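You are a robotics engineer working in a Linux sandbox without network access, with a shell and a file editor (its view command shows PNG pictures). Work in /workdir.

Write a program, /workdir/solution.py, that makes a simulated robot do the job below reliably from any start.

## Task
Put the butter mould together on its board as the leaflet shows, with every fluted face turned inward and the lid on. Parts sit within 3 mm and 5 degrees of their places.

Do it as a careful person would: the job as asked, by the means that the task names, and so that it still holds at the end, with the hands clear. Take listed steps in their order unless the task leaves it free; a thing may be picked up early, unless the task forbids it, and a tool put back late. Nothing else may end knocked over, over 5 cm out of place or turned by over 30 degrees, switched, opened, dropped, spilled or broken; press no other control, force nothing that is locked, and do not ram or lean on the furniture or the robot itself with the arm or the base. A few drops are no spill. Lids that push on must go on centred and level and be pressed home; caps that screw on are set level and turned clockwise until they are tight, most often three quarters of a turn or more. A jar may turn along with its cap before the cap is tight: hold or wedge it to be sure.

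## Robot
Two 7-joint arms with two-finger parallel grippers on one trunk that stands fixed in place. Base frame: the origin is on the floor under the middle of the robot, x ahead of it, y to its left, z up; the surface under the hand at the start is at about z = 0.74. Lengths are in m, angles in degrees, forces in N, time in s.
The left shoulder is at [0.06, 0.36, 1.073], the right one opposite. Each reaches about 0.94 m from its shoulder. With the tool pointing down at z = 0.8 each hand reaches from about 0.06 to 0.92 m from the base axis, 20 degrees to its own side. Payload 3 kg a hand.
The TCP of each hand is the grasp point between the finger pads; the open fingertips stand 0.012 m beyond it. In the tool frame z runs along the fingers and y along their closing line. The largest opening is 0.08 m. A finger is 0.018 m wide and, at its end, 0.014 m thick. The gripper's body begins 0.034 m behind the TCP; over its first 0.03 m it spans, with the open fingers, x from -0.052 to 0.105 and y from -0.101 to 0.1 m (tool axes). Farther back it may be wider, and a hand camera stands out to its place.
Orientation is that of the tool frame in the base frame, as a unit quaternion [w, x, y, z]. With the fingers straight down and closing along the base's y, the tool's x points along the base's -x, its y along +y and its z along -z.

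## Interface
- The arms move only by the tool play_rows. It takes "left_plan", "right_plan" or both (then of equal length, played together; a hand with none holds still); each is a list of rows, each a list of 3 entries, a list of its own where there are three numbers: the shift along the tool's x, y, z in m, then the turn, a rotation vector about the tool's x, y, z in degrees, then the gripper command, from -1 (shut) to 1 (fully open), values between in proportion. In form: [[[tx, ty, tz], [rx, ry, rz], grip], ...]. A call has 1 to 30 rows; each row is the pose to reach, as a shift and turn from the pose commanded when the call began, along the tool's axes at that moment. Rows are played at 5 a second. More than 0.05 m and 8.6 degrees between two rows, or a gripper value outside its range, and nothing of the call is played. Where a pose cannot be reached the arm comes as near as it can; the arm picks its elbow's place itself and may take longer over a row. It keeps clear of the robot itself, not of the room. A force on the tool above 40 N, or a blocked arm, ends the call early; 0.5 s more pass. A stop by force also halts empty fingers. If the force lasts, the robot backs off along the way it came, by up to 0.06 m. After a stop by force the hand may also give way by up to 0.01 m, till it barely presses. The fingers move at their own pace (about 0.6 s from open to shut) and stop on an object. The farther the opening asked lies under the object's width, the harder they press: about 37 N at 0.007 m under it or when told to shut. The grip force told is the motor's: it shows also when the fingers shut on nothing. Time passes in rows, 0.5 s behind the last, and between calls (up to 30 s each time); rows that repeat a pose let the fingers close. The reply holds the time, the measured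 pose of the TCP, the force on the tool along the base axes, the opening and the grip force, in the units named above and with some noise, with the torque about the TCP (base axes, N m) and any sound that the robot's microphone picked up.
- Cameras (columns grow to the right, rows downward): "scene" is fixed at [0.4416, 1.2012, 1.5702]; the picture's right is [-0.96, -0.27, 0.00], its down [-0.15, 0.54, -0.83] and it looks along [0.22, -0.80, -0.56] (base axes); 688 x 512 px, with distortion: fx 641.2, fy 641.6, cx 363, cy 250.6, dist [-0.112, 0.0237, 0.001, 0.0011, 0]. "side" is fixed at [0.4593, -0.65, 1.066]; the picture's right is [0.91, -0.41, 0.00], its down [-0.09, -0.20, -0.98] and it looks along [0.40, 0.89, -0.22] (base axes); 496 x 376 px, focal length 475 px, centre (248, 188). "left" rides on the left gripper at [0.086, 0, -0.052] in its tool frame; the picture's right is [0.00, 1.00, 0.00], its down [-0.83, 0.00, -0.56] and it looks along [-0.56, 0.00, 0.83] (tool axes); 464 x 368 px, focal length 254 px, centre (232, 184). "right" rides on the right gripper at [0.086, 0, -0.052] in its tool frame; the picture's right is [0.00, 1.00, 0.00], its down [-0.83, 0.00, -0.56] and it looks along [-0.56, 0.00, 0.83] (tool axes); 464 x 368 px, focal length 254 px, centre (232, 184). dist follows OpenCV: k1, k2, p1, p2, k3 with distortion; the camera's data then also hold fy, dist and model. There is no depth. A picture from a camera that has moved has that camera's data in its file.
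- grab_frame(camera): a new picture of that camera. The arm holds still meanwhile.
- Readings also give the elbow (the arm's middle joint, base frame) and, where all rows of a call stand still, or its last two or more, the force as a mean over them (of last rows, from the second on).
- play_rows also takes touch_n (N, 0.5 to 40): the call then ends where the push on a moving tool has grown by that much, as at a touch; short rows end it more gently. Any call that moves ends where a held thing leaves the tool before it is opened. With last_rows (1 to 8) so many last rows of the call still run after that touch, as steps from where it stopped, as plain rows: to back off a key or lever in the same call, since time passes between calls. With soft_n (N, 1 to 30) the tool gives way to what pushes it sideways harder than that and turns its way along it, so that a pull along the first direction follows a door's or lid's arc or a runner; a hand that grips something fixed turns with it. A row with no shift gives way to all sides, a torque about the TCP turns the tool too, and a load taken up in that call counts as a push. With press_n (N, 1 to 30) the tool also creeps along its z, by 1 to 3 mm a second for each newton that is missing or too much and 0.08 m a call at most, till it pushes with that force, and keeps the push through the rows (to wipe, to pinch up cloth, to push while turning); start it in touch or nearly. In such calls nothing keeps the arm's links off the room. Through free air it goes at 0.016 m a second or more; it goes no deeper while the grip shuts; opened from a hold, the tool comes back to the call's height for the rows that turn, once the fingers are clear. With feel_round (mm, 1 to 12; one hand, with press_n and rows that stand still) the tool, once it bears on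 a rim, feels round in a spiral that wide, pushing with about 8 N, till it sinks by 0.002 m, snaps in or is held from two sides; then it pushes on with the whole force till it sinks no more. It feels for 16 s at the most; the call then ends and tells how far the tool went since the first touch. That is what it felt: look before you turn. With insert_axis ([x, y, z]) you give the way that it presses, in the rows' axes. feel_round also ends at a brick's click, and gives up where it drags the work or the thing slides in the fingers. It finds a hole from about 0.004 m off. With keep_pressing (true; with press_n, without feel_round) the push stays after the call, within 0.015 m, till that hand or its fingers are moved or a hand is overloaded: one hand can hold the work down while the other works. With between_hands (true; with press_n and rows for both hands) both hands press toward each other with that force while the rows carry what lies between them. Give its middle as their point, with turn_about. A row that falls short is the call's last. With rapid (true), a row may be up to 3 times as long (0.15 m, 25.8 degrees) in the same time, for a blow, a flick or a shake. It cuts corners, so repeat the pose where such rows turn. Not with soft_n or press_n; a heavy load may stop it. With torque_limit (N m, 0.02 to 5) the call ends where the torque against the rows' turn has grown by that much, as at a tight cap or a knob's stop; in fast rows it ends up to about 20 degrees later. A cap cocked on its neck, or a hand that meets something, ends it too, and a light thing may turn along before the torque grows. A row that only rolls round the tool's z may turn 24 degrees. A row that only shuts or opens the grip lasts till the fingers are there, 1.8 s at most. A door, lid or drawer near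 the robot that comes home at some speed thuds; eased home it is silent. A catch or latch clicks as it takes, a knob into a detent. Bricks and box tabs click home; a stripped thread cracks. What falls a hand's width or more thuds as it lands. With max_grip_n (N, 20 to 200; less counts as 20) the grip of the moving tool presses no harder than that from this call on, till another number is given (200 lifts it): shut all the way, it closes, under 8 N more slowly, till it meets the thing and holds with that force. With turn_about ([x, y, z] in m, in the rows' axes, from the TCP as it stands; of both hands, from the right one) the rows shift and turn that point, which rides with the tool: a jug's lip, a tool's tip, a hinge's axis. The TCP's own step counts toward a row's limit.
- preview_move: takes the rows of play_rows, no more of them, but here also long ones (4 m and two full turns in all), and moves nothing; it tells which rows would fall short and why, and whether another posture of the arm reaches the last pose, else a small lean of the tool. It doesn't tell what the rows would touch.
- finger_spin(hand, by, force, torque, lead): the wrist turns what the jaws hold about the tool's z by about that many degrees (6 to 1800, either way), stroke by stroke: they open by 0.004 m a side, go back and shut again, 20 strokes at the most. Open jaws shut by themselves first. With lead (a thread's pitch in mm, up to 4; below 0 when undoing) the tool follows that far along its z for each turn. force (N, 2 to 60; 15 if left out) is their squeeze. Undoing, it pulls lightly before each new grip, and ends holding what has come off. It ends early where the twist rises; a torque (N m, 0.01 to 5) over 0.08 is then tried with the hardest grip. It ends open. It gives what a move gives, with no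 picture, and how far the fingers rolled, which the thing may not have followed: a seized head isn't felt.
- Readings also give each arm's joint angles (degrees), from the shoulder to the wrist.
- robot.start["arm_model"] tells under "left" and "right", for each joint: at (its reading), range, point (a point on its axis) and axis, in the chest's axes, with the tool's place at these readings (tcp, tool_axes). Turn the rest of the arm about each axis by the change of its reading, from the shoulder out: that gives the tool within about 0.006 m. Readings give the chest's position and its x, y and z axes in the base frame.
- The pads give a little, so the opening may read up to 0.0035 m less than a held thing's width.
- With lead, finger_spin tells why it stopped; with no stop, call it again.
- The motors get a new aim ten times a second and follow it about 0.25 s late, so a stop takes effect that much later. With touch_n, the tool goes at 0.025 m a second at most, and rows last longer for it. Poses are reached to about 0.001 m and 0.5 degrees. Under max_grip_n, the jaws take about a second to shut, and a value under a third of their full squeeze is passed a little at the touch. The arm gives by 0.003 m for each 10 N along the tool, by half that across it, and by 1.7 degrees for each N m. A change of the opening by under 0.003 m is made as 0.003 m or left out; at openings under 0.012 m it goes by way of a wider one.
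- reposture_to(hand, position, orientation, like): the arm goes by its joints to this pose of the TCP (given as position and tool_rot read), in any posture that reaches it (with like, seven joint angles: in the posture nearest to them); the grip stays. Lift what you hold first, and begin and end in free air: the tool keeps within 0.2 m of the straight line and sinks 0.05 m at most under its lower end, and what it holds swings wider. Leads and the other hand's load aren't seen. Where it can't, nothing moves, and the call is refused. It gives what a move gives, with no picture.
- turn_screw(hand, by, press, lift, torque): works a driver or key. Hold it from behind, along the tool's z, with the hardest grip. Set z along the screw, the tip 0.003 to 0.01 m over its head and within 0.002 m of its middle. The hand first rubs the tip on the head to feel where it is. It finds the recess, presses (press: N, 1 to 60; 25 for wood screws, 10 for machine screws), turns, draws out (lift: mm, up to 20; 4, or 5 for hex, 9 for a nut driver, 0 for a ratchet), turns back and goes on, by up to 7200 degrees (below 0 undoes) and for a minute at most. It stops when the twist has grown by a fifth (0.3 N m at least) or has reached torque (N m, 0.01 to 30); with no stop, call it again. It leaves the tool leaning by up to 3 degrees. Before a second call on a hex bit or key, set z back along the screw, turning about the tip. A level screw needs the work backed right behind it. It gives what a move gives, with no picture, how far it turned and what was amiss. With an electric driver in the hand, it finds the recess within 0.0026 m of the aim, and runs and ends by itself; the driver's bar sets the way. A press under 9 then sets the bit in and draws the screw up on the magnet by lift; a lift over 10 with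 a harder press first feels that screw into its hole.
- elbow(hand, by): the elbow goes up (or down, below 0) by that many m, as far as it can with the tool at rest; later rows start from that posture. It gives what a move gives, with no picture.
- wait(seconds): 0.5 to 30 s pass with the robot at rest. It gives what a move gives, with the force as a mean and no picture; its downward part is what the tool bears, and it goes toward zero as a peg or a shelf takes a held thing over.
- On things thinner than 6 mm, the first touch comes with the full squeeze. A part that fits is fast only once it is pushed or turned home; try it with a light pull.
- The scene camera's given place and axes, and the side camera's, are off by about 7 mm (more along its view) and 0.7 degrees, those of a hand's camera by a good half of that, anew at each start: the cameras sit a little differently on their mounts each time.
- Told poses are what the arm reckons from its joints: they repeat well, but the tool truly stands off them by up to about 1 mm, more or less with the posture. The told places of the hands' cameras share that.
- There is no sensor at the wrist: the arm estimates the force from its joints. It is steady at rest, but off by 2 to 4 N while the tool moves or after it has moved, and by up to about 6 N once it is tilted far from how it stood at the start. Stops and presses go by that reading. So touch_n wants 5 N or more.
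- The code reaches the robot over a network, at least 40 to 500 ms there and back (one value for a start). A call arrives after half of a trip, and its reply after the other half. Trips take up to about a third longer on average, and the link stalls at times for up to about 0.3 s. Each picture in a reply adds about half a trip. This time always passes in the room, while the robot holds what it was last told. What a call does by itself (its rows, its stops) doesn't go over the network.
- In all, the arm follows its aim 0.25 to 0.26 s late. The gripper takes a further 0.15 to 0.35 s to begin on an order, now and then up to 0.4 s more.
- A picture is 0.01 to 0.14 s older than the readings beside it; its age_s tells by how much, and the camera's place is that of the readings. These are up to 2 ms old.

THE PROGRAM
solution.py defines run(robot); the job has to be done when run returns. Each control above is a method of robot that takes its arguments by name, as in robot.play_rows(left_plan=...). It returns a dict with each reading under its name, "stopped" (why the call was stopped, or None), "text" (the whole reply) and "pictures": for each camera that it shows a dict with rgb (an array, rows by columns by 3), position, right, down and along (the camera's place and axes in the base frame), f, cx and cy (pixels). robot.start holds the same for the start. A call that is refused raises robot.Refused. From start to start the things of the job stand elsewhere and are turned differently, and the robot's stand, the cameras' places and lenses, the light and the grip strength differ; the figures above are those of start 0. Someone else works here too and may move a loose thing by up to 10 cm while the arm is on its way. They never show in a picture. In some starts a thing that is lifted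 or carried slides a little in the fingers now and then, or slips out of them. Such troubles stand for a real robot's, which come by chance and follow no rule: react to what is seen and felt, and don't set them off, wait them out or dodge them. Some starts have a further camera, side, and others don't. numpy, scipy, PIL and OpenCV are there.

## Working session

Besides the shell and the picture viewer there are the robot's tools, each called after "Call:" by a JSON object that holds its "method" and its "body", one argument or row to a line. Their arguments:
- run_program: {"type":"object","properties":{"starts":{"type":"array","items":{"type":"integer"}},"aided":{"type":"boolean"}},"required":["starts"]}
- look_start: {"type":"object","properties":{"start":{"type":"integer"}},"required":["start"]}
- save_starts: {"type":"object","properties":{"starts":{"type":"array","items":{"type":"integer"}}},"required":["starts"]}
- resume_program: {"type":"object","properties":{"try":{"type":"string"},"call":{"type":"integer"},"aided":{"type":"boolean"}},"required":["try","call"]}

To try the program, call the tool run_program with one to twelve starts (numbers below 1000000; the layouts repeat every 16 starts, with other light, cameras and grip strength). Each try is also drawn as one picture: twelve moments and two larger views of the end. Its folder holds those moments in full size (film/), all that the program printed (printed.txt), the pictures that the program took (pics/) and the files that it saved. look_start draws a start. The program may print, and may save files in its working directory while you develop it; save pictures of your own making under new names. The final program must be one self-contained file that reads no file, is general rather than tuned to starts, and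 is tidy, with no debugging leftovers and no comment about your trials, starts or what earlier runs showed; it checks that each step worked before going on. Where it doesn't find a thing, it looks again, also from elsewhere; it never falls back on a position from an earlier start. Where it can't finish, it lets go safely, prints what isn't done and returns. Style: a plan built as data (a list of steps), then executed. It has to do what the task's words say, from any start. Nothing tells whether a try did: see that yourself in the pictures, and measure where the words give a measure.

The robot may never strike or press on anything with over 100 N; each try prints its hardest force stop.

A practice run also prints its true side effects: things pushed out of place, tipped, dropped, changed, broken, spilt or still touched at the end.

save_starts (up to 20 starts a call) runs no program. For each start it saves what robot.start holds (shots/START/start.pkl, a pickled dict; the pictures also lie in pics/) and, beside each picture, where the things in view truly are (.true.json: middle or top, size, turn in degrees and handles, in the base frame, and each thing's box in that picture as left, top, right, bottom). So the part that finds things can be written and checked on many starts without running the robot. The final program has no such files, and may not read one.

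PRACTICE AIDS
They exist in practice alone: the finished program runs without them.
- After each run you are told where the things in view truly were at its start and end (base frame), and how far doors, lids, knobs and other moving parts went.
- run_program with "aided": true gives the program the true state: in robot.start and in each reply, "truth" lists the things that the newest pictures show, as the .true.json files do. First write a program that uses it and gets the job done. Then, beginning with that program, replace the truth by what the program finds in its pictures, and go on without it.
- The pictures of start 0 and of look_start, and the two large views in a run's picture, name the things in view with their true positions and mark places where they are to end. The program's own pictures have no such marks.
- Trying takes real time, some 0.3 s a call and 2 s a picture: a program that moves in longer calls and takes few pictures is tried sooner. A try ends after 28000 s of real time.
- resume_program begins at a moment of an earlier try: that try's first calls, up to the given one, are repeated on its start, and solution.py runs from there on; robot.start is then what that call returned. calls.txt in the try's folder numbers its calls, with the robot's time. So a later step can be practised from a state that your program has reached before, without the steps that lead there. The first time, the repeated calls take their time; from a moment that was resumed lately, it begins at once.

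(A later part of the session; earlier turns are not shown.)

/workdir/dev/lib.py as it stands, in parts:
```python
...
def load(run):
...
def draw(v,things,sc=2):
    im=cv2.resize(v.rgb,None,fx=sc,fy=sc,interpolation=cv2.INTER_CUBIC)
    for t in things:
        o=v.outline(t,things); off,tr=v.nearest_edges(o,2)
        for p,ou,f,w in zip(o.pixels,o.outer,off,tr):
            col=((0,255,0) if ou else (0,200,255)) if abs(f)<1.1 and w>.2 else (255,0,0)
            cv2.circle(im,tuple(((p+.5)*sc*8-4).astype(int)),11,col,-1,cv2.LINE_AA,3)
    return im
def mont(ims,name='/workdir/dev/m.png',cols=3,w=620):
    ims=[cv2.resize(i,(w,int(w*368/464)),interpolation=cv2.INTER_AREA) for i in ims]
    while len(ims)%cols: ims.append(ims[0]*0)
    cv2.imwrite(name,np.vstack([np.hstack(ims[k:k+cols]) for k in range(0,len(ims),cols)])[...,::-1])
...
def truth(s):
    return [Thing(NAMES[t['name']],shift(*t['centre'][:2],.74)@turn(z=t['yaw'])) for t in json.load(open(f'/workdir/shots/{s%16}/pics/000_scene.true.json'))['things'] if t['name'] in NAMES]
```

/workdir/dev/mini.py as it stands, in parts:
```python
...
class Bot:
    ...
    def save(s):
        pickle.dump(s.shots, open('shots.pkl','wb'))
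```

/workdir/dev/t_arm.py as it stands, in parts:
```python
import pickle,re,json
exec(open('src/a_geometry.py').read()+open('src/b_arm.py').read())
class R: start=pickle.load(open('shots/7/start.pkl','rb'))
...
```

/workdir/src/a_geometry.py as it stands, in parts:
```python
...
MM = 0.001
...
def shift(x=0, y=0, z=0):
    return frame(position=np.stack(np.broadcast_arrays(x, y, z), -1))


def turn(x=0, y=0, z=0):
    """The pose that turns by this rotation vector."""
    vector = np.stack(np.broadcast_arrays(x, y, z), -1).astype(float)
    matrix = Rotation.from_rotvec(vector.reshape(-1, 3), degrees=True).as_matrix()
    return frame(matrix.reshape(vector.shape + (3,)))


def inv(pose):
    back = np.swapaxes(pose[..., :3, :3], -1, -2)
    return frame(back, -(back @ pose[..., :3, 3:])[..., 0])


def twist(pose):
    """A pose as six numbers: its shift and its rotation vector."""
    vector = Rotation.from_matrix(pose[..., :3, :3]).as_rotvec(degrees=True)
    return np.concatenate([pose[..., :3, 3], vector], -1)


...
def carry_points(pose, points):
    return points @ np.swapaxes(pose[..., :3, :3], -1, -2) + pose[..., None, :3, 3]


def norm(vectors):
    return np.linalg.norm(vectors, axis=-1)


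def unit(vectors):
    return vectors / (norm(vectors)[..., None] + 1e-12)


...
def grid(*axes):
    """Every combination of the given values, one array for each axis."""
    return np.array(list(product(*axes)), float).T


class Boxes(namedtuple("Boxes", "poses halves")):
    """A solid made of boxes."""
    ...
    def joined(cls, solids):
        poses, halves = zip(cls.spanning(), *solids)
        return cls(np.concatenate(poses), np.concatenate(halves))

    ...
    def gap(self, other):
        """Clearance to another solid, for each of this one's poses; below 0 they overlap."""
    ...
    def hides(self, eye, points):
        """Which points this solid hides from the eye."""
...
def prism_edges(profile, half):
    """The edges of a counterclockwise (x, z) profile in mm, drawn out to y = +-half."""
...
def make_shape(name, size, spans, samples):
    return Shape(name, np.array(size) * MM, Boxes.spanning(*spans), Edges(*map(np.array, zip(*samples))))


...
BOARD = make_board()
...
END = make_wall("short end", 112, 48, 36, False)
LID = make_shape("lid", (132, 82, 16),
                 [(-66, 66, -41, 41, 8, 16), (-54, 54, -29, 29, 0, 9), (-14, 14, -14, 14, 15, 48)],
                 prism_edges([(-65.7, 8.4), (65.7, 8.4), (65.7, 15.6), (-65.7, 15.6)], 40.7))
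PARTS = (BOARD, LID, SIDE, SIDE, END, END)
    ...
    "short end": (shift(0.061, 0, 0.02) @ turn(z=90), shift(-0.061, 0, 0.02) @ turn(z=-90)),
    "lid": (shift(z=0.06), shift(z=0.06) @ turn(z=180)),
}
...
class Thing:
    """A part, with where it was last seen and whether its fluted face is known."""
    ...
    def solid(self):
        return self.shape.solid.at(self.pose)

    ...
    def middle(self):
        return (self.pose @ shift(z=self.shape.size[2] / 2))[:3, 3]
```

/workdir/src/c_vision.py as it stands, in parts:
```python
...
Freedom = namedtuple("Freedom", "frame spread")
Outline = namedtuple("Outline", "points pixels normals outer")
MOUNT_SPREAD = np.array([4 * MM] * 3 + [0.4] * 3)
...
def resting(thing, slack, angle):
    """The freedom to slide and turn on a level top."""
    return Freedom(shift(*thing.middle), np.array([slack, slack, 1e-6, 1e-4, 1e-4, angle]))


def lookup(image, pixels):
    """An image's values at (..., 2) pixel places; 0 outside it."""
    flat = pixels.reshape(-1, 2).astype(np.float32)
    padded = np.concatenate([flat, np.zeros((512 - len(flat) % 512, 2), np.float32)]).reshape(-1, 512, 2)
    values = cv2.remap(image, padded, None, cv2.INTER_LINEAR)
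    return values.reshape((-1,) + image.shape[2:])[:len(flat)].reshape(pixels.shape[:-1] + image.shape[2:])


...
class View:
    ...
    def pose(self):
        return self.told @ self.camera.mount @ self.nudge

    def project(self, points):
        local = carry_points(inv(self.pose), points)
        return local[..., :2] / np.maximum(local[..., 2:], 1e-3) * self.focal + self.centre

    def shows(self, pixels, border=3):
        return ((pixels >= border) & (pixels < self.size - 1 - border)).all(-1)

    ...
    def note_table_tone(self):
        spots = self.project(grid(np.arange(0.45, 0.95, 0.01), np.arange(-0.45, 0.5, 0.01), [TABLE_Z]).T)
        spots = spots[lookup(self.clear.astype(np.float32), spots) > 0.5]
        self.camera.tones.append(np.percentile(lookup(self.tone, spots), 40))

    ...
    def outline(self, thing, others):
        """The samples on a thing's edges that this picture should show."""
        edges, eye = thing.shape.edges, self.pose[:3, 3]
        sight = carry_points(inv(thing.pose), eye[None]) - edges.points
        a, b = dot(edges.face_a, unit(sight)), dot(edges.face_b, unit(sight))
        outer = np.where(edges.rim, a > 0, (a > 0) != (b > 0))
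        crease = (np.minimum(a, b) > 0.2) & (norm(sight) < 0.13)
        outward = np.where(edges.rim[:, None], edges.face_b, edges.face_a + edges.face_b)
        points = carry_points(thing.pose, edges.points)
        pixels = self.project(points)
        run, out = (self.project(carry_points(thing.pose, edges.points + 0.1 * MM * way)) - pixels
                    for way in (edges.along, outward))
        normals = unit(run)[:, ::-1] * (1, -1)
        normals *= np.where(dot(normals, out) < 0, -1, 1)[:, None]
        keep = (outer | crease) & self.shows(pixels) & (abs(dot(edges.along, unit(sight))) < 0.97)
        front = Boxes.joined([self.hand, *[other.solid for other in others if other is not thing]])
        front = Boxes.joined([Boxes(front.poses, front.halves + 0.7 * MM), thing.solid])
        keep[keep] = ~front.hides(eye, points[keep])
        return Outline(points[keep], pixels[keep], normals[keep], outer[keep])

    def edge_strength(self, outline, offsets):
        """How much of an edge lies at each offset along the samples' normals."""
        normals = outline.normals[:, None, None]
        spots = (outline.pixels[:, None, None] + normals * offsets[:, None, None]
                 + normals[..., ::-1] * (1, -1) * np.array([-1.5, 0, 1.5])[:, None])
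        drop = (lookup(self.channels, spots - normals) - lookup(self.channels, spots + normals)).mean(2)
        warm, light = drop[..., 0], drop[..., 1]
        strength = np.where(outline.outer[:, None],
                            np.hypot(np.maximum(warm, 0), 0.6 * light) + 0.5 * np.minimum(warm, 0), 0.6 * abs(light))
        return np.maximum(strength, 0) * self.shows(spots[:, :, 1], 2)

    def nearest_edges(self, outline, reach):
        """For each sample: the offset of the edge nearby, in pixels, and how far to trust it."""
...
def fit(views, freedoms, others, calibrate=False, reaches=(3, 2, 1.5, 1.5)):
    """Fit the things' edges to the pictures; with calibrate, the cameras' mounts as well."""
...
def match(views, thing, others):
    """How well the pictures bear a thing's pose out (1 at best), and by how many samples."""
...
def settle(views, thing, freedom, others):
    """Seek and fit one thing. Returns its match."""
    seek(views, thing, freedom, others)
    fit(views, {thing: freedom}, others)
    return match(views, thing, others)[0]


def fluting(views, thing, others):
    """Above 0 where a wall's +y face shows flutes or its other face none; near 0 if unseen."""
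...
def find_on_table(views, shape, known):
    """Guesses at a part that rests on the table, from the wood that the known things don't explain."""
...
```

View /workdir/dev/m.png

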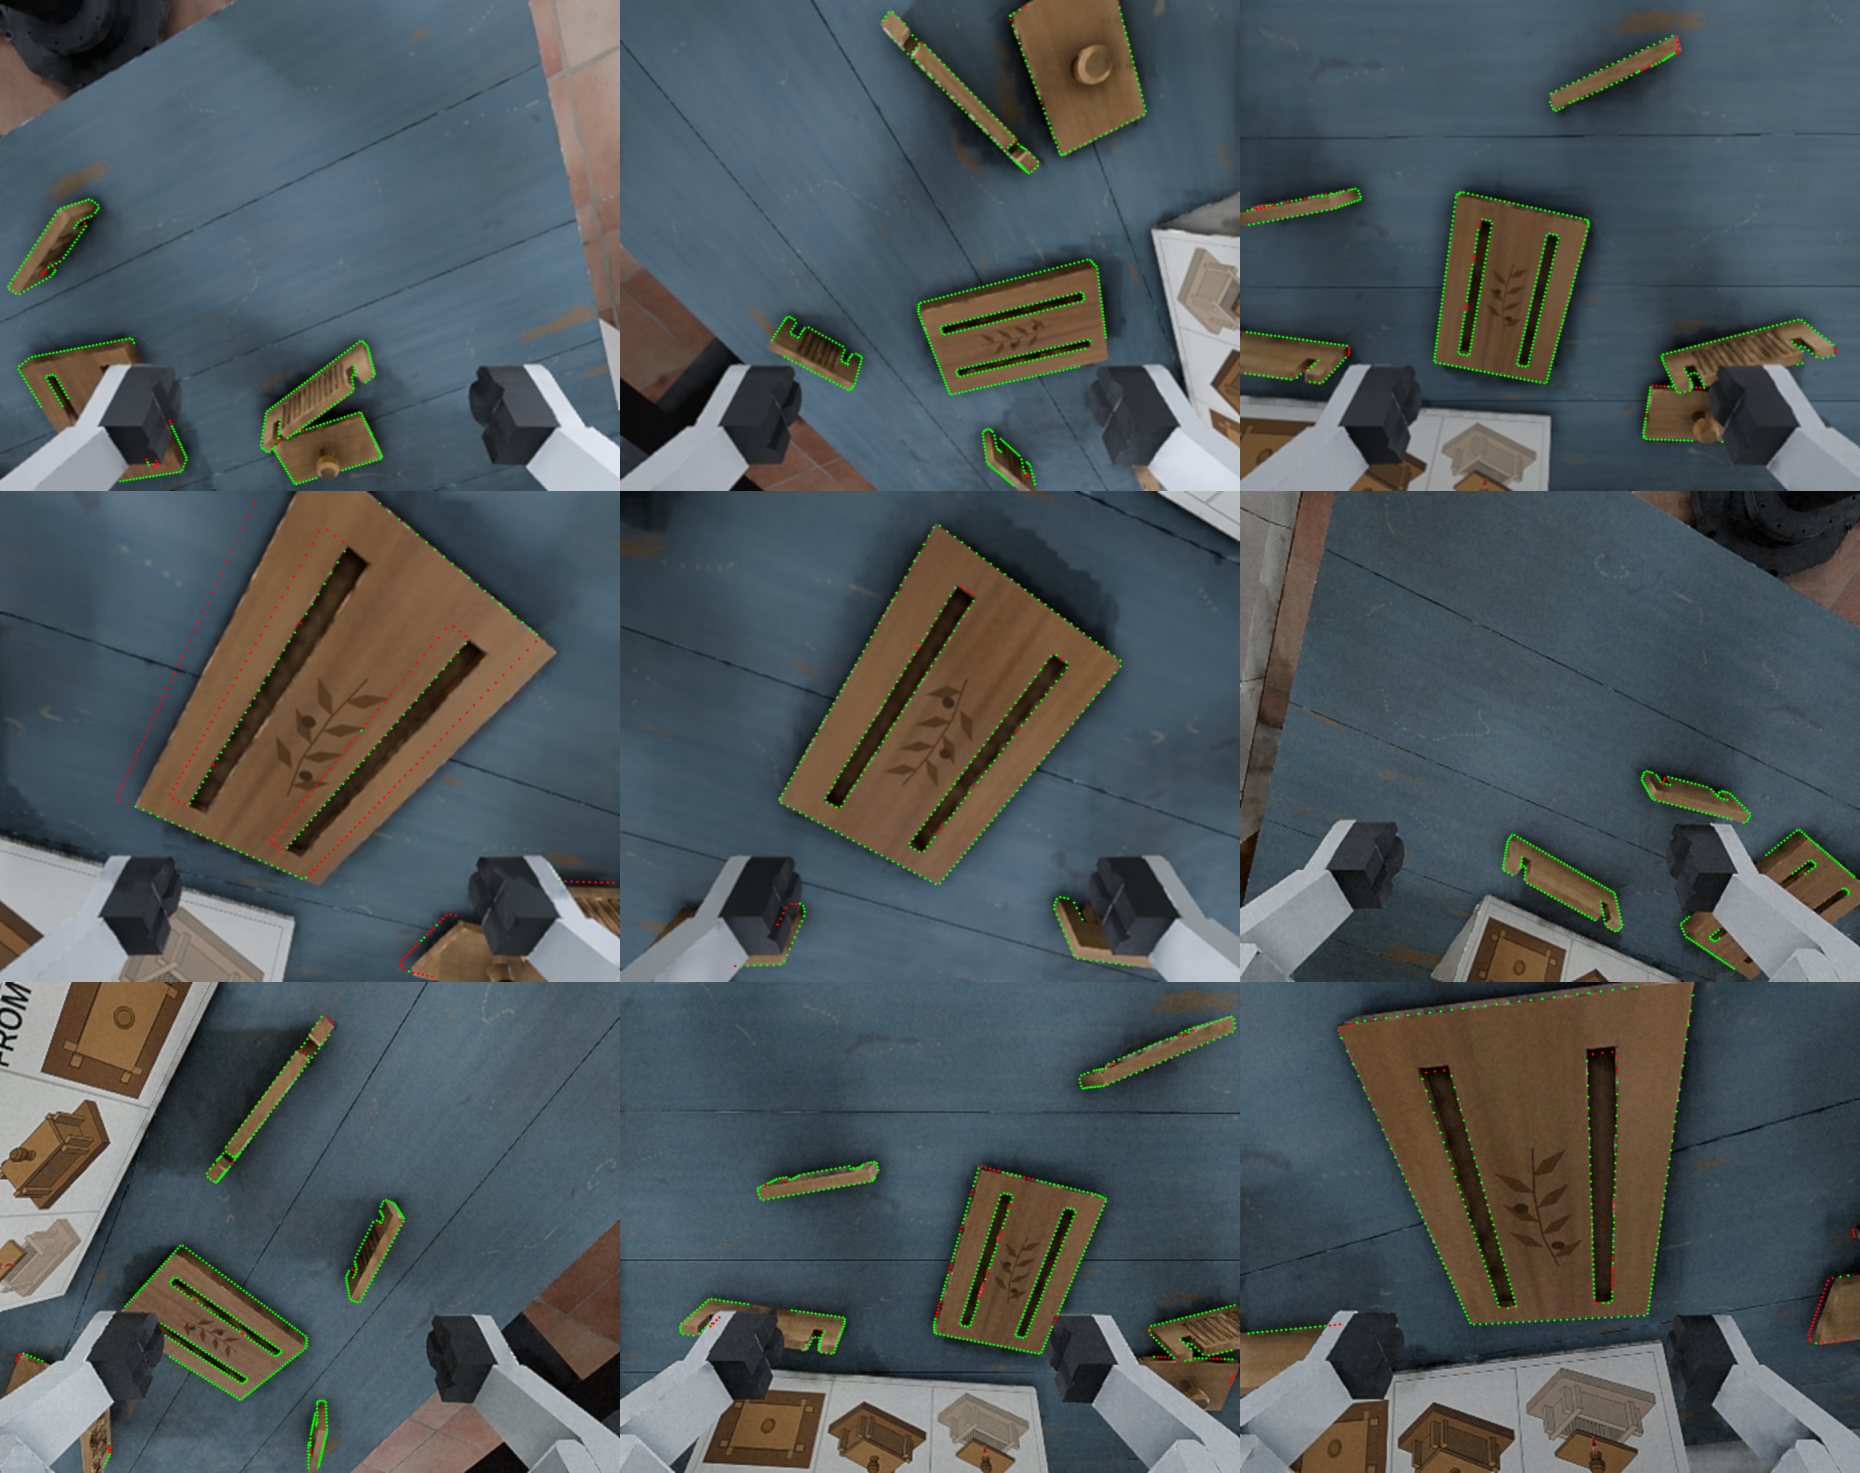

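```bash
cd /workdir && python3 - <<'EOF'
p='src/c_vision.py'; s=open(p).read()
s=s.replace('"points pixels normals outer")','"points pixels normals outer rim")')
s=s.replace('normals[keep], outer[keep])','normals[keep], outer[keep], edges.rim[keep])')
s=s.replace('''        warm, light = drop[..., 0], drop[..., 1]
''','''        warm, light = drop[..., 0], drop[..., 1]
        light = np.where(outline.rim[:, None], np.maximum(light, 0), light)
''')
open(p,'w').write(s)
EOF
cat > dev/t_find.py <<'EOF'
exec(open('/workdir/dev/lib.py').read())
def err(known,V,S):
    T=truth(s); o=[]
    for t in known:
        g=min((g for g in T if g.shape is t.shape),key=lambda g:norm(g.middle-t.middle)); e=twist(inv(g.pose)@t.pose)
        o.append(f'{t.shape.name[:2]} {norm(e[:3])/MM:.1f}mm q{match(V,t,known)[0]:.2f}'+(f' f{fluting(S,t,known)*(1 if abs(e[5])<90 else -1):.1f}' if not t.faced else ''))
    print('   ',' | '.join(o),[(twist(c.mount)*[1e3,1e3,1e3,1,1,1]).round(1).tolist() for c in C.values()])
for s in map(int,sys.argv[1:]):
    t0=time.time()
    log,_,A,C,V=load(glob.glob(f'runs/00[78]_start{s}')[0])
    S=[V[i] for i in (0,1,2,5,6,7)]
    for v in S: v.note_table_tone()
    known=[]; out=[]
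    for shape in PARTS:
        c=[]
        for t in find_on_table(S,shape,known):
            q=settle(S,t,resting(t,.005,3),known)
            if t.solid.gap(Boxes.joined(k.solid for k in known))>-.003: c.append((q,t))
        c.sort(key=lambda x:-x[0]); known.append(c[0][1])
        out.append('/'.join(f'{q:.2f}' for q,_ in c[:3]))
        fit(S,{t:resting(t,.01,3) for t in known},known,True,(8,6,4,2,1.5) if shape is BOARD else (3,2))
    print(s,out,round(time.time()-t0,1),'s'); err(known,S,S)
    fit(V,{t:resting(t,.01,3) for t in known},known,True,(6,4,2,1.5)); err(known,V,S)
mont([draw(v,known) for v in V[:9]])
EOF
(python3 dev/t_find.py 0 1 2 3 4 5 6 7 > /tmp/a.txt 2>&1 & python3 dev/t_find.py 8 9 10 11 12 13 14 15 > /tmp/b.txt 2>&1; wait; cat /tmp/a.txt /tmp/b.txt | grep -v array)
```

```text
0 ['0.55/0.54/0.17', '0.93/0.42/-0.02', '0.99/0.98/0.53', '0.99/0.54/0.46', '0.96/0.95/0.55', '0.95/0.55/0.46'] 15.4 s
    bo 1.3mm q0.96 | li 3.0mm q0.96 | lo 1.5mm q1.00 f-2.0 | lo 1.0mm q0.99 f-3.9 | sh 1.0mm q0.96 f-4.0 | sh 0.7mm q0.96 f-1.9 [[-1.2, 0.5, 7.3, -0.3, -0.3, -0.3], [-2.1, -1.9, -2.4, 0.4, -0.0, -0.0]]
    bo 1.0mm q0.96 | li 4.1mm q0.83 | lo 1.2mm q0.99 f-2.0 | lo 1.0mm q0.99 f-3.8 | sh 0.8mm q0.96 f-4.0 | sh 0.5mm q0.96 f-1.9 [[-2.1, 0.7, 7.2, -0.3, -0.2, -0.3], [-1.7, -1.7, -2.9, 0.4, -0.1, -0.1]]
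1 ['0.49/0.48/0.48', '0.94/0.26/0.09', '0.97/0.94/-0.03', '0.95/0.58/0.53', '0.99/0.98/0.54', '0.98/0.54/0.46'] 14.0 s
    bo 0.2mm q0.95 | li 1.0mm q0.96 | lo 0.5mm q0.98 f-2.0 | lo 0.4mm q0.99 f-0.8 | sh 0.4mm q0.99 f-3.0 | sh 0.1mm q0.98 f-1.0 [[3.3, -2.5, 2.4, 0.2, -0.3, -0.0], [1.3, -0.6, 1.8, 0.3, -0.1, 0.2]]
    bo 0.3mm q0.97 | li 1.8mm q0.89 | lo 0.5mm q0.97 f-2.0 | lo 0.4mm q0.99 f-0.9 | sh 0.3mm q0.98 f-3.0 | sh 0.2mm q0.98 f-1.0 [[3.0, -1.8, 1.7, 0.2, -0.3, -0.1], [0.5, -0.3, 1.7, 0.3, 0.0, 0.2]]
2 ['0.24/0.24/0.12', '0.83/0.26/0.17', '0.97/0.96/0.14', '0.98/0.45/0.37', '0.96/0.93/0.93', '0.93/0.93/0.93'] 13.3 s
    bo 0.9mm q0.98 | li 1.1mm q0.89 | lo 0.3mm q0.97 f-1.0 | lo 0.7mm q0.98 f-1.0 | sh 0.5mm q0.96 f-1.0 | sh 0.4mm q0.93 f-2.0 [[-3.5, 0.1, 9.5, 0.2, -0.4, 0.2], [4.1, 5.4, 1.2, -0.5, 0.0, -0.5]]
    bo 0.8mm q0.97 | li 1.1mm q0.87 | lo 0.6mm q0.98 f-1.0 | lo 0.5mm q0.98 f-1.0 | sh 0.4mm q0.96 f-1.0 | sh 0.4mm q0.94 f-2.0 [[-3.3, 0.1, 9.3, 0.2, -0.4, 0.1], [4.3, 5.8, 0.9, -0.5, 0.0, -0.6]]
3 ['0.81/0.32/0.18', '0.93/0.92/0.92', '0.97/0.96/0.45', '0.96/0.44/0.20', '0.96/0.92/-0.05', '0.93/-0.08/-0.34'] 15.6 s
    bo 0.5mm q0.96 | li 1.2mm q0.96 | lo 0.8mm q0.97 f-2.0 | lo 1.0mm q0.96 f-1.0 | sh 1.2mm q0.96 f-2.0 | sh 1.1mm q0.92 f-2.9 [[3.6, 0.5, 0.2, 0.0, -0.4, -0.0], [0.5, -1.2, -0.4, -0.2, 0.2, 0.4]]
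    bo 0.5mm q0.96 | li 1.5mm q0.95 | lo 0.8mm q0.97 f-2.0 | lo 0.9mm q0.97 f-1.0 | sh 1.2mm q0.96 f-2.0 | sh 1.0mm q0.94 f-2.9 [[3.7, 1.3, -0.3, 0.1, -0.4, -0.0], [0.8, -1.1, -0.7, -0.2, 0.2, 0.4]]
4 ['0.58/0.19/0.08', '0.91/0.91/0.91', '0.99/0.30/0.19', '0.99/0.58/0.52', '0.99/0.98/0.29', '0.98/0.28/0.27'] 13.2 s
    bo 1.1mm q0.99 | li 0.6mm q0.97 | lo 0.9mm q0.98 f-2.0 | lo 0.6mm q0.99 f-1.0 | sh 0.8mm q0.99 f-1.0 | sh 1.2mm q0.98 f-2.0 [[1.2, 0.8, 3.3, 0.2, 0.3, 0.1], [1.6, -1.0, 2.6, -0.3, 0.1, 0.0]]
    bo 1.0mm q0.99 | li 0.7mm q0.85 | lo 0.8mm q0.98 f-2.0 | lo 0.4mm q0.99 f-1.0 | sh 0.8mm q0.99 f-1.0 | sh 0.9mm q0.97 f-2.0 [[0.8, 1.1, 2.5, 0.3, 0.4, 0.1], [2.0, -0.2, 2.1, -0.2, 0.0, 0.0]]
5 ['0.25/0.25/-0.11', '0.76/0.59/0.10', '1.00/0.95/0.40', '0.95/0.52/0.51', '0.98/0.95/-0.04', '0.95/0.38/0.32'] 13.3 s
    bo 0.7mm q0.96 | li 1.2mm q0.88 | lo 0.4mm q1.00 f-3.0 | lo 0.6mm q0.96 f-2.0 | sh 0.5mm q0.98 f-3.0 | sh 0.2mm q0.95 f-2.0 [[5.4, 0.6, 2.8, -0.2, 0.1, -0.3], [-0.4, 2.3, 8.5, 0.6, 0.0, 0.3]]
    bo 0.5mm q0.96 | li 1.7mm q0.81 | lo 0.4mm q1.00 f-4.0 | lo 0.4mm q0.97 f-2.0 | sh 0.6mm q0.98 f-3.0 | sh 0.2mm q0.96 f-2.0 [[4.7, 1.3, 2.6, -0.1, 0.2, -0.2], [-0.1, 2.4, 8.2, 0.6, 0.0, 0.3]]
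6 ['0.71/0.29/0.23', '0.85/0.27/0.22', '0.97/0.35/0.33', '0.99/0.43/0.34', '0.99/0.99/0.95', '0.95/0.95/0.46'] 15.5 s
    bo 1.5mm q0.91 | li 2.0mm q0.85 | lo 1.3mm q0.97 f-1.0 | lo 1.2mm q1.00 f-1.0 | sh 0.9mm q0.99 f-1.0 | sh 0.4mm q0.95 f-2.0 [[3.5, 0.2, 0.3, 0.1, -0.4, -0.3], [-1.1, -2.8, -3.4, -0.0, 0.2, 0.1]]
    bo 1.2mm q0.94 | li 1.8mm q0.77 | lo 1.2mm q0.96 f-1.0 | lo 0.6mm q0.99 f-1.0 | sh 0.4mm q0.98 f-1.0 | sh 0.3mm q0.94 f-2.0 [[2.7, 0.3, 0.3, 0.1, -0.3, -0.4], [-0.4, -1.6, -3.9, 0.1, 0.1, 0.0]]
7 ['0.21/0.03/-0.15', '0.87/0.87/0.87', '1.00/0.97/0.57', '0.97/0.57/0.51', '0.99/0.99/0.06', '1.00/0.52/0.45'] 13.9 s
    bo 1.2mm q0.97 | li 1.0mm q0.95 | lo 1.4mm q1.00 f-1.0 | lo 1.4mm q0.97 f-3.0 | sh 1.6mm q0.98 f-1.9 | sh 1.4mm q0.99 f-2.0 [[-2.0, 1.9, -0.7, -0.0, -0.2, -0.1], [-0.6, 2.6, -8.2, 0.1, 0.0, 0.5]]
    bo 1.2mm q0.97 | li 0.8mm q0.95 | lo 1.2mm q1.00 f-1.0 | lo 1.2mm q0.97 f-3.0 | sh 1.6mm q0.98 f-1.9 | sh 1.2mm q0.99 f-2.0 [[-2.2, 2.0, -1.0, -0.1, -0.1, -0.0], [-1.0, 2.8, -8.5, 0.1, 0.1, 0.5]]
8 ['0.60/0.60/0.60', '0.89/0.22/0.05', '0.98/0.94/0.40', '0.93/0.93/0.40', '0.98/0.96/0.96', '0.96/0.96/0.45'] 15.6 s
    bo 0.4mm q0.98 | li 0.9mm q0.94 | lo 0.6mm q0.99 f-2.0 | lo 0.9mm q0.95 f0.0 | sh 0.4mm q0.98 f-2.0 | sh 0.6mm q0.96 f-2.0 [[-0.1, 0.9, -1.7, -0.2, 0.1, 0.5], [3.4, -0.6, -3.3, -0.2, -0.3, -0.1]]
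    bo 0.1mm q0.99 | li 1.0mm q0.89 | lo 0.8mm q0.99 f-2.0 | lo 0.7mm q0.95 f0.0 | sh 0.5mm q0.98 f-2.0 | sh 0.6mm q0.97 f-2.0 [[-0.1, 1.2, -1.7, -0.1, 0.1, 0.5], [3.5, 0.6, -3.7, -0.1, -0.3, -0.1]]
9 ['0.41/0.15/0.11', '0.94/0.94/0.23', '0.99/0.98/0.98', '0.98/0.98/0.51', '0.98/0.93/-0.14', '0.93/0.93/0.43'] 15.3 s
    bo 0.5mm q0.95 | li 0.3mm q1.00 | lo 0.7mm q0.98 f-2.0 | lo 1.1mm q0.98 f0.2 | sh 0.5mm q0.98 f-4.0 | sh 0.5mm q0.93 f-2.0 [[-0.1, 0.5, 5.7, -0.4, -0.4, 0.1], [-0.5, -1.9, -6.6, 0.3, 0.4, -0.5]]
    bo 0.5mm q0.95 | li 0.1mm q0.96 | lo 0.9mm q0.98 f-2.0 | lo 1.0mm q0.97 f0.2 | sh 0.4mm q0.98 f-4.0 | sh 0.6mm q0.95 f-2.0 [[-0.5, 0.7, 5.4, -0.3, -0.3, 0.1], [-0.8, -1.8, -7.2, 0.3, 0.4, -0.6]]
10 ['0.47/0.46/0.46', '0.90/0.90', '0.96/0.91/0.43', '0.91/0.91/0.54', '0.98/0.98/0.97', '0.97/0.51/0.42'] 13.7 s
    bo 0.1mm q0.98 | li 0.8mm q0.91 | lo 0.2mm q0.98 f-2.0 | lo 0.9mm q0.93 f-1.6 | sh 0.6mm q0.98 f-2.0 | sh 0.8mm q0.97 f-2.0 [[2.3, 1.6, -3.0, -0.1, 0.3, -0.0], [-3.2, 4.9, 2.3, 0.0, -0.2, -0.0]]
    bo 0.2mm q0.99 | li 2.1mm q0.86 | lo 0.5mm q0.99 f-2.0 | lo 0.9mm q0.92 f-1.6 | sh 0.4mm q0.98 f-2.0 | sh 0.8mm q0.95 f-2.0 [[2.4, 2.1, -4.1, 0.0, 0.3, -0.1], [-4.2, 5.9, 1.7, 0.1, -0.1, -0.0]]
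11 ['0.59/0.25/0.12', '0.60/0.59/-0.32', '1.00/0.96/0.06', '0.96/0.96/0.06', '0.95/0.95/0.95', '0.95/0.10/0.07'] 15.1 s
    bo 0.3mm q0.98 | li 1.4mm q0.68 | lo 0.4mm q0.99 f-2.0 | lo 0.7mm q0.97 f-1.0 | sh 0.4mm q0.96 f-1.0 | sh 0.3mm q0.96 f-0.2 [[3.5, 1.7, 0.9, -0.4, -0.0, -0.3], [0.1, 2.8, -1.0, -0.0, -0.1, 0.2]]
    bo 0.1mm q0.97 | li 2.0mm q0.64 | lo 0.2mm q1.00 f-2.0 | lo 0.8mm q0.97 f-1.0 | sh 0.5mm q0.95 f-1.0 | sh 0.1mm q0.95 f-0.2 [[3.3, 2.0, 0.3, -0.4, 0.0, -0.3], [-0.1, 2.8, -1.4, -0.1, -0.1, 0.2]]
12 ['0.36/0.35/0.35', '0.87/0.87/-0.12', '0.97/0.95/0.57', '0.95/0.95/0.56', '0.98/0.96/0.01', '0.96/-0.00/-0.00'] 14.3 s
    bo 2.0mm q0.94 | li 1.7mm q0.94 | lo 1.6mm q0.96 f-1.0 | lo 2.4mm q0.97 f-1.0 | sh 1.5mm q0.98 f-1.0 | sh 2.1mm q0.96 f-1.9 [[2.2, 1.6, 5.7, -0.1, -0.1, 0.1], [1.8, -0.8, 13.6, -0.0, -0.2, 0.1]]
    bo 1.7mm q0.95 | li 1.1mm q0.92 | lo 1.4mm q0.96 f-1.0 | lo 1.9mm q0.96 f-1.0 | sh 1.4mm q0.97 f-1.0 | sh 1.6mm q0.96 f-1.9 [[2.2, 1.9, 4.7, -0.1, -0.0, 0.0], [1.7, -0.4, 13.3, 0.0, -0.2, 0.1]]
13 ['0.19/0.17/-0.15', '0.65/-0.05/-0.16', '0.95/0.93/0.48', '0.94/0.55/0.48', '0.97/0.97/0.91', '0.96/0.49/0.41'] 15.6 s
    bo 0.6mm q0.97 | li 0.4mm q0.93 | lo 0.5mm q0.97 f-1.0 | lo 1.0mm q0.97 f-1.0 | sh 0.2mm q0.97 f-1.0 | sh 0.6mm q0.96 f-2.0 [[0.4, -1.2, 4.7, 0.2, 0.4, -0.2], [3.8, -2.8, -10.4, -0.3, -0.3, 0.2]]
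    bo 0.5mm q0.96 | li 1.0mm q0.84 | lo 0.3mm q0.98 f-1.0 | lo 0.8mm q0.98 f-1.0 | sh 0.3mm q0.97 f-1.0 | sh 0.4mm q0.97 f-2.0 [[-0.0, 0.1, 3.9, 0.3, 0.5, -0.2], [3.9, -2.9, -10.4, -0.4, -0.3, 0.2]]
14 ['0.40/0.08/0.07', '0.77/0.77/-0.04', '0.98/0.98/0.50', '0.98/0.51/0.47', '0.97/0.96/0.36', '0.96/0.46/0.37'] 15.0 s
    bo 1.0mm q0.98 | li 0.9mm q0.91 | lo 0.6mm q0.98 f-2.0 | lo 0.8mm q0.98 f-1.0 | sh 0.5mm q0.97 f-3.0 | sh 0.3mm q0.96 f-2.0 [[5.0, -0.2, 5.1, -0.3, -0.2, -0.1], [5.1, -2.1, -2.4, 0.0, -0.3, 0.0]]
    bo 1.0mm q0.98 | li 1.1mm q0.91 | lo 0.7mm q0.99 f-2.0 | lo 0.8mm q0.98 f-1.0 | sh 0.6mm q0.97 f-3.0 | sh 0.5mm q0.97 f-2.0 [[4.7, -0.1, 4.7, -0.3, -0.2, -0.1], [4.7, -2.0, -2.7, 0.0, -0.2, -0.0]]
15 ['0.49/0.49/0.49', '0.81/0.80/0.06', '0.98/0.97/0.97', '0.97/0.97/0.61', '0.98/0.93/0.57', '0.93/0.55/0.52'] 12.4 s
    bo 1.1mm q0.98 | li 0.3mm q0.94 | lo 0.8mm q0.98 f-2.0 | lo 0.2mm q0.98 f-1.0 | sh 0.6mm q0.98 f-3.0 | sh 1.1mm q0.94 f-3.2 [[-1.6, -3.6, -2.7, -0.3, -0.1, -0.4], [2.3, -1.7, -2.9, 0.4, 0.1, 0.0]]
    bo 1.1mm q0.97 | li 0.3mm q0.91 | lo 0.8mm q0.98 f-2.0 | lo 0.1mm q0.98 f-1.0 | sh 0.7mm q0.98 f-3.0 | sh 1.1mm q0.94 f-3.2 [[-1.7, -3.1, -3.6, -0.3, -0.0, -0.4], [2.2, -1.8, -3.2, 0.3, 0.1, 0.0]]
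```

```bash
cd /workdir && cat > dev/t_lid.py <<'EOF'
exec(open('/workdir/dev/lib.py').read())
ims=[]
for s in map(int,sys.argv[1:]):
    log,_,A,C,V=load(glob.glob(f'runs/00[78]_start{s}')[0])
    S=[V[i] for i in (0,1,2,5,6,7)]
    for v in S: v.note_table_tone()
    T=truth(s); known=[Thing(t.shape,t.pose.copy()) for t in T]
    lid=[t for t in known if t.shape is LID][0]
    fit(S,{t:resting(t,.001,1) for t in known if t is not lid},known,True,(10,7,4,2,1.5))
    fit(V,{t:resting(t,.01,3) for t in known if t is not lid},known,True,(4,2,1.5))
    fit(V,{lid:Freedom(shift(*lid.middle),np.array([.003,.003,.005,.01,.01,2]))},known,False,(4,3,2,1.5))
    print(s,(lid.middle-[t for t in T if t.shape is LID][0].middle)/MM,match(V,lid,known))
    r={}
    for v in V:
        o=v.outline(lid,known); off,tr=v.nearest_edges(o,3); loc=carry_points(inv(lid.pose),o.points)/MM; d=norm(o.points-v.pose[:3,3])/254/MM
        for l,f,w,dd,ou in zip(loc,off,tr,d,o.outer):
            if w>.5 and ou: r.setdefault(('x' if abs(l[0])>65 else 'y','top' if l[2]>15 else 'bot' if l[2]<9 else 'mid'),[]).append(f*dd)
    print({k:(round(float(np.median(x)),2),len(x)) for k,x in sorted(r.items())})
    for v in sorted(V,key=lambda v:-len(v.outline(lid,known).points))[:2]:
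        im=draw(v,[lid],4); c=(v.project(lid.middle[None])[0]*4).astype(int); im=np.pad(im,((400,400),(400,400),(0,0))); ims.append(im[c[1]+400-240:c[1]+400+240,c[0]+400-300:c[0]+400+300])
mont(ims,cols=3,w=600)
print([t for t in log[0][2]['truth'] if 'lid' in t['name']])
EOF
python3 dev/t_lid.py 11 6 0
```

```text
11 [ 0.458 -0.238  2.747] (np.float64(0.7639220780395097), np.int64(297))
{('x', 'bot'): (0.01, 54), ('x', 'mid'): (-1.19, 18), ('x', 'top'): (0.14, 48), ('y', 'bot'): (0.9, 87), ('y', 'top'): (0.56, 62)}
6 [-0.108  0.885  2.318] (np.float64(0.8811188811188811), np.int64(143))
{('x', 'bot'): (0.23, 40), ('x', 'mid'): (-0.69, 9), ('x', 'top'): (-0.15, 18), ('y', 'bot'): (-0.24, 56), ('y', 'top'): (0.38, 20)}
0 [0.94  1.272 2.68 ] (np.float64(0.9863013698630136), np.int64(219))
{('x', 'bot'): (0.07, 82), ('x', 'mid'): (-0.77, 21), ('x', 'top'): (0.2, 16), ('y', 'bot'): (0.17, 40), ('y', 'top'): (0.05, 60)}
[{'name': 'mould lid', 'centre': [0.804, 0.472, 0.764], 'size': [0.132, 0.082, 0.048], 'yaw': -99.0, 'tilt': 0, 'foot_top_z': [0.74, 0.788]}]
```

View /workdir/dev/m.png

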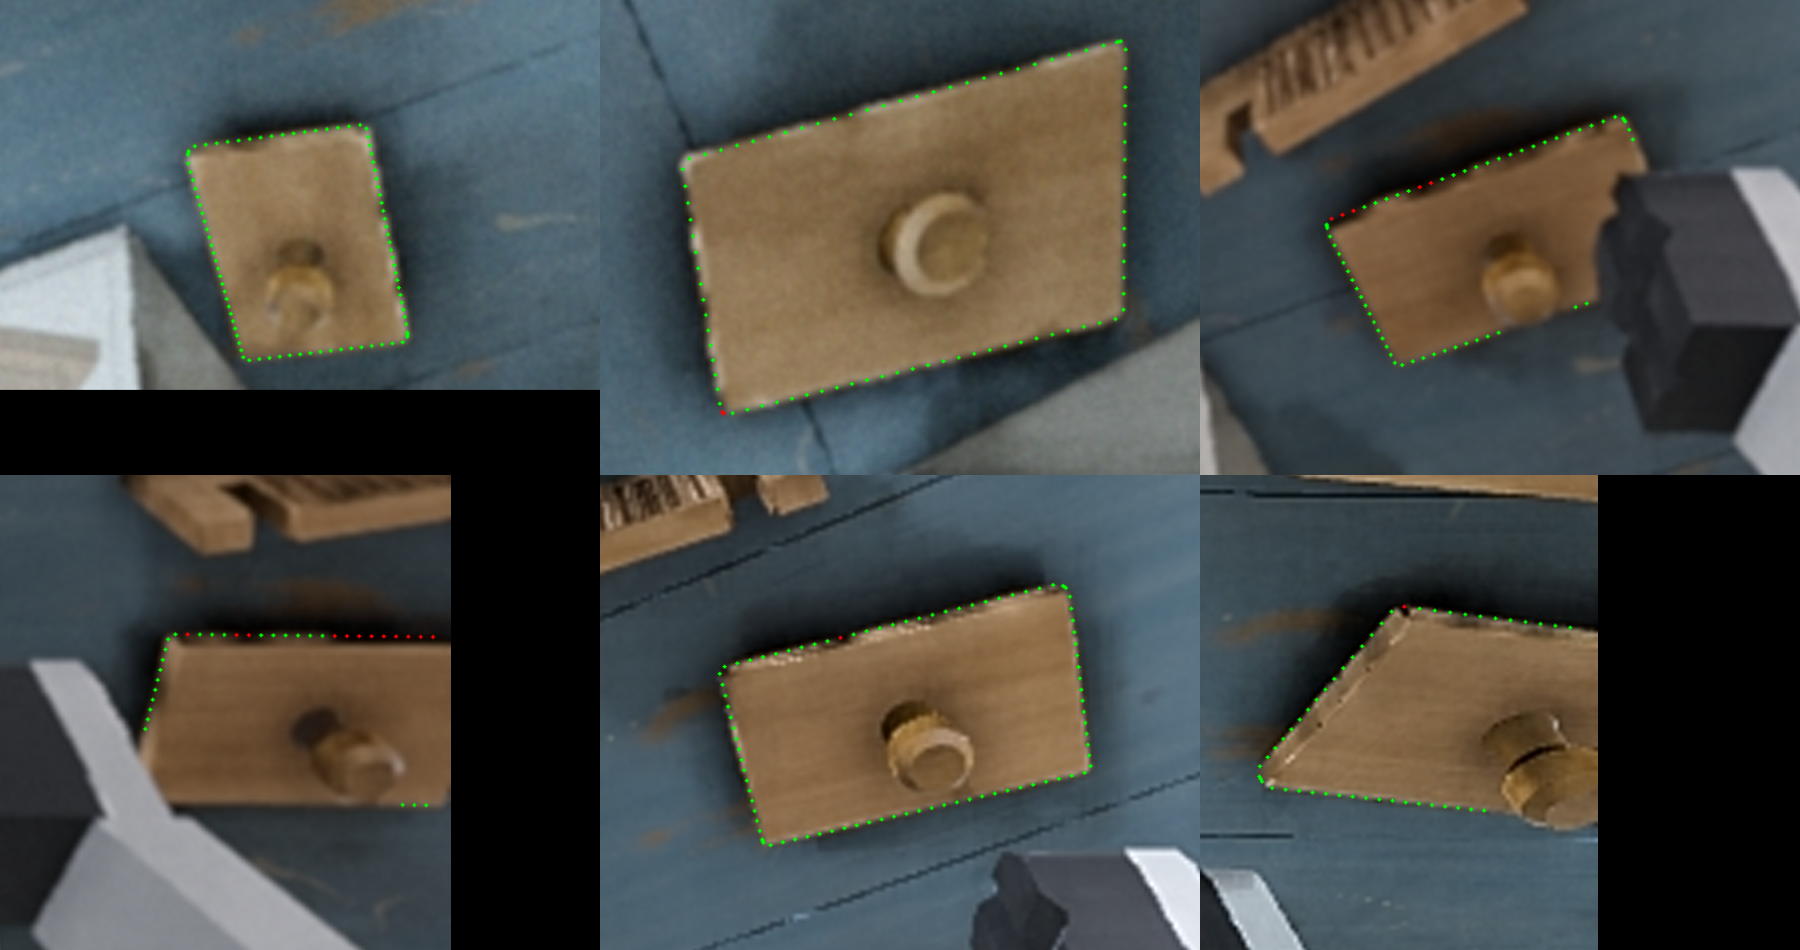

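```bash
cd /workdir && python3 - <<'EOF'
p='src/a_geometry.py'; s=open(p).read()
s=s.replace('''LID = make_shape("lid", (132, 82, 16),
                 [(-66, 66, -41, 41, 8, 16), (-54, 54, -29, 29, 0, 9), (-14, 14, -14, 14, 15, 48)],
                 prism_edges([(-65.7, 8.4), (65.7, 8.4), (65.7, 15.6), (-65.7, 15.6)], 40.7))''','''LID = make_shape("lid", (132, 82, 18),
                 [(-66, 66, -41, 41, 10, 18), (-54, 54, -29, 29, 0, 11), (-14, 14, -14, 14, 17, 48)],
                 prism_edges([(-65.7, 10.4), (65.7, 10.4), (65.7, 17.8), (-65.7, 17.8)], 40.7))''')
s=s.replace('(shift(z=0.06), shift(z=0.06) @ turn(z=180))','(shift(z=0.058), shift(z=0.058) @ turn(z=180))')
open(p,'w').write(s)
EOF
python3 dev/t_lid.py 11 6 0 3 9 12 | cut -c1-220; python3 - <<'EOF'
import json
d=json.load(open('/workdir/shots/0/pics/000_scene.true.json'))
print(d.keys())
for t in d['things']: print({k:v for k,v in t.items() if k!='box'})
EOF
```

```text
11 [ 0.434 -0.217  0.658] (np.float64(0.779831448116818), np.int64(296))
{('x', 'mid'): (-0.12, 66), ('x', 'top'): (-0.02, 54), ('y', 'mid'): (0.87, 87), ('y', 'top'): (0.53, 62)}
6 [-0.119  0.906  0.269] (np.float64(0.8811188811188811), np.int64(143))
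{('x', 'mid'): (0.22, 46), ('x', 'top'): (-0.17, 21), ('y', 'mid'): (-0.28, 56), ('y', 'top'): (0.17, 20)}
0 [0.911 1.306 0.627] (np.float64(0.9863013698630136), np.int64(219))
{('x', 'mid'): (-0.06, 96), ('x', 'top'): (-0.1, 23), ('y', 'mid'): (0.05, 40), ('y', 'top'): (-0.04, 60)}
3 [-1.284  1.143 -0.32 ] (np.float64(0.9731543624161074), np.int64(447))
{('x', 'mid'): (0.09, 109), ('x', 'top'): (0.05, 93), ('y', 'mid'): (0.05, 136), ('y', 'top'): (0.05, 109)}
9 [-0.724 -0.384 -0.214] (np.float64(1.0), np.int64(229))
{('x', 'mid'): (-0.04, 71), ('x', 'top'): (0.14, 27), ('y', 'mid'): (0.42, 54), ('y', 'top'): (0.26, 77)}
12 [-0.141 -1.311 -0.363] (np.float64(0.9878048780487805), np.int64(328))
{('x', 'mid'): (0.65, 76), ('x', 'top'): (0.45, 61), ('y', 'mid'): (0.54, 96), ('y', 'top'): (0.38, 95)}
[{'name': 'mould lid', 'centre': [0.924, 0.246, 0.764], 'size': [0.132, 0.082, 0.048], 'yaw': 118.0, 'tilt': 0, 'foot_top_z': [0.74, 0.788]}]
dict_keys(['time_s', 'things'])
{'name': 'mould board', 'centre': [0.73, 0.197, 0.75], 'size': [0.21, 0.14, 0.02], 'yaw': -179.0, 'tilt': 0, 'foot_top_z': [0.74, 0.76]}
{'name': 'long mould side', 'centre': [0.674, 0.385, 0.767], 'size': [0.17, 0.012, 0.054], 'yaw': -95.0, 'tilt': 0, 'foot_top_z': [0.74, 0.794]}
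{'name': 'long mould side', 'centre': [0.768, -0.098, 0.767], 'size': [0.17, 0.012, 0.054], 'yaw': 47.0, 'tilt': 0, 'foot_top_z': [0.74, 0.794]}
{'name': 'short mould end', 'centre': [0.897, 0.047, 0.764], 'size': [0.112, 0.012, 0.048], 'yaw': -149.0, 'tilt': 0, 'foot_top_z': [0.74, 0.788]}
{'name': 'short mould end', 'centre': [0.74, 0.055, 0.764], 'size': [0.112, 0.012, 0.048], 'yaw': -130.0, 'tilt': 0, 'foot_top_z': [0.74, 0.788]}
{'name': 'mould lid', 'centre': [0.804, 0.472, 0.764], 'size': [0.132, 0.082, 0.048], 'yaw': -99.0, 'tilt': 0, 'foot_top_z': [0.74, 0.788]}
```

```bash
cd /workdir && sed -i 's/(-65.7, 10.4), (65.7, 10.4), (65.7, 17.8), (-65.7, 17.8)\], 40.7/(-65.8, 10.4), (65.8, 10.4), (65.8, 17.8), (-65.8, 17.8)], 40.9/' src/a_geometry.py && cat > dev/t_flute.py <<'EOF'
exec(open('/workdir/dev/lib.py').read())
R=[]
for s in range(16):
    log,_,A,C,V=load(glob.glob(f'runs/00[78]_start{s}')[0])
    S=[V[i] for i in (0,1,2,5,6,7)]
    for v in S: v.note_table_tone()
    T=truth(s); known=[Thing(t.shape,t.pose@turn(z=180)) for t in T]
    fit(S,{t:resting(t,.001,1) for t in known},known,True,(10,7,4,2,1.5))
    fit(V,{t:resting(t,.01,3) for t in known},known,True,(4,2,1.5))
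    for thing in known:
        if thing.faced: continue
        length, _, height = thing.shape.size
        half = length / 2 - 0.036
        for view, side in product(V, (1, -1)):
            local = grid(np.linspace(-half, half, 60), [side * 0.006], height - np.linspace(0.01, 0.03, 5)).T
            points = carry_points(thing.pose, local)
            pixels = view.project(points)
            pitch = norm(pixels[-5] - pixels[0]) / (2 * half) * 0.0087
            slant = side * unit(view.pose[:3, 3] - thing.middle) @ thing.pose[:3, 1]
            front = Boxes.joined([view.hand, *[other.solid for other in known if other is not thing]])
            seen = (view.shows(pixels) & ~front.hides(view.pose[:3, 3], points)).reshape(60, 5).all(0)
            if slant < 0.3 or pitch < 3.5 or norm(pixels[4] - pixels[0]) < 4 or seen.sum() < 3: continue
            stripes = np.log(lookup(view.light, pixels).reshape(60, 5)[:, seen].mean(1) + 5)
            ripple = stripes - cv2.GaussianBlur(stripes[None], (0, 1), 0.005 / (2 * half / 59))[0]
            R.append((side,np.median(abs(ripple)),pitch,slant,s,length,norm(pixels[4] - pixels[0])))
R=np.array(R); np.save('/tmp/R.npy',R)
F=R[R[:,0]>0]; P=R[R[:,0]<0]
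print(len(F),np.percentile(F[:,1],[0,5,25,50,100])); print(F[np.argsort(F[:,1])[:10]])
print(len(P),np.percentile(P[:,1],[0,50,75,95,100])); print(P[np.argsort(-P[:,1])[:8]])
EOF
python3 dev/t_flute.py
```

```text
52 [0.024 0.07  0.12  0.136 0.245]
[[ 1.     0.024  5.087  0.337  9.     0.17   7.798]
 [ 1.     0.036  5.331  0.412 15.     0.112  8.546]
 [ 1.     0.065  6.369  0.709  9.     0.112 17.47 ]
 [ 1.     0.074  7.32   0.302  0.     0.112 15.876]
 [ 1.     0.078  6.494  0.377 12.     0.112  7.241]
 [ 1.     0.078  4.973  0.51   2.     0.17   9.75 ]
 [ 1.     0.085  5.437  0.36  14.     0.112  7.387]
 [ 1.     0.089  6.035  0.519 15.     0.112  8.278]
 [ 1.     0.093  6.236  0.321 15.     0.17   4.926]
 [ 1.     0.096  5.087  0.368  6.     0.112  7.447]]
84 [0.002 0.006 0.008 0.013 0.023]
[[-1.     0.023  6.77   0.482 11.     0.112 10.213]
 [-1.     0.016  5.077  0.604 10.     0.17  10.021]
 [-1.     0.014  8.276  0.724 10.     0.112 15.237]
 [-1.     0.013  5.729  0.366  0.     0.17   7.087]
 [-1.     0.013  6.394  0.313  7.     0.112  4.578]
 [-1.     0.012  5.307  0.606  1.     0.17   9.122]
 [-1.     0.012  4.672  0.601  0.     0.112  9.018]
 [-1.     0.012  4.746  0.452  3.     0.112  9.417]]
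```

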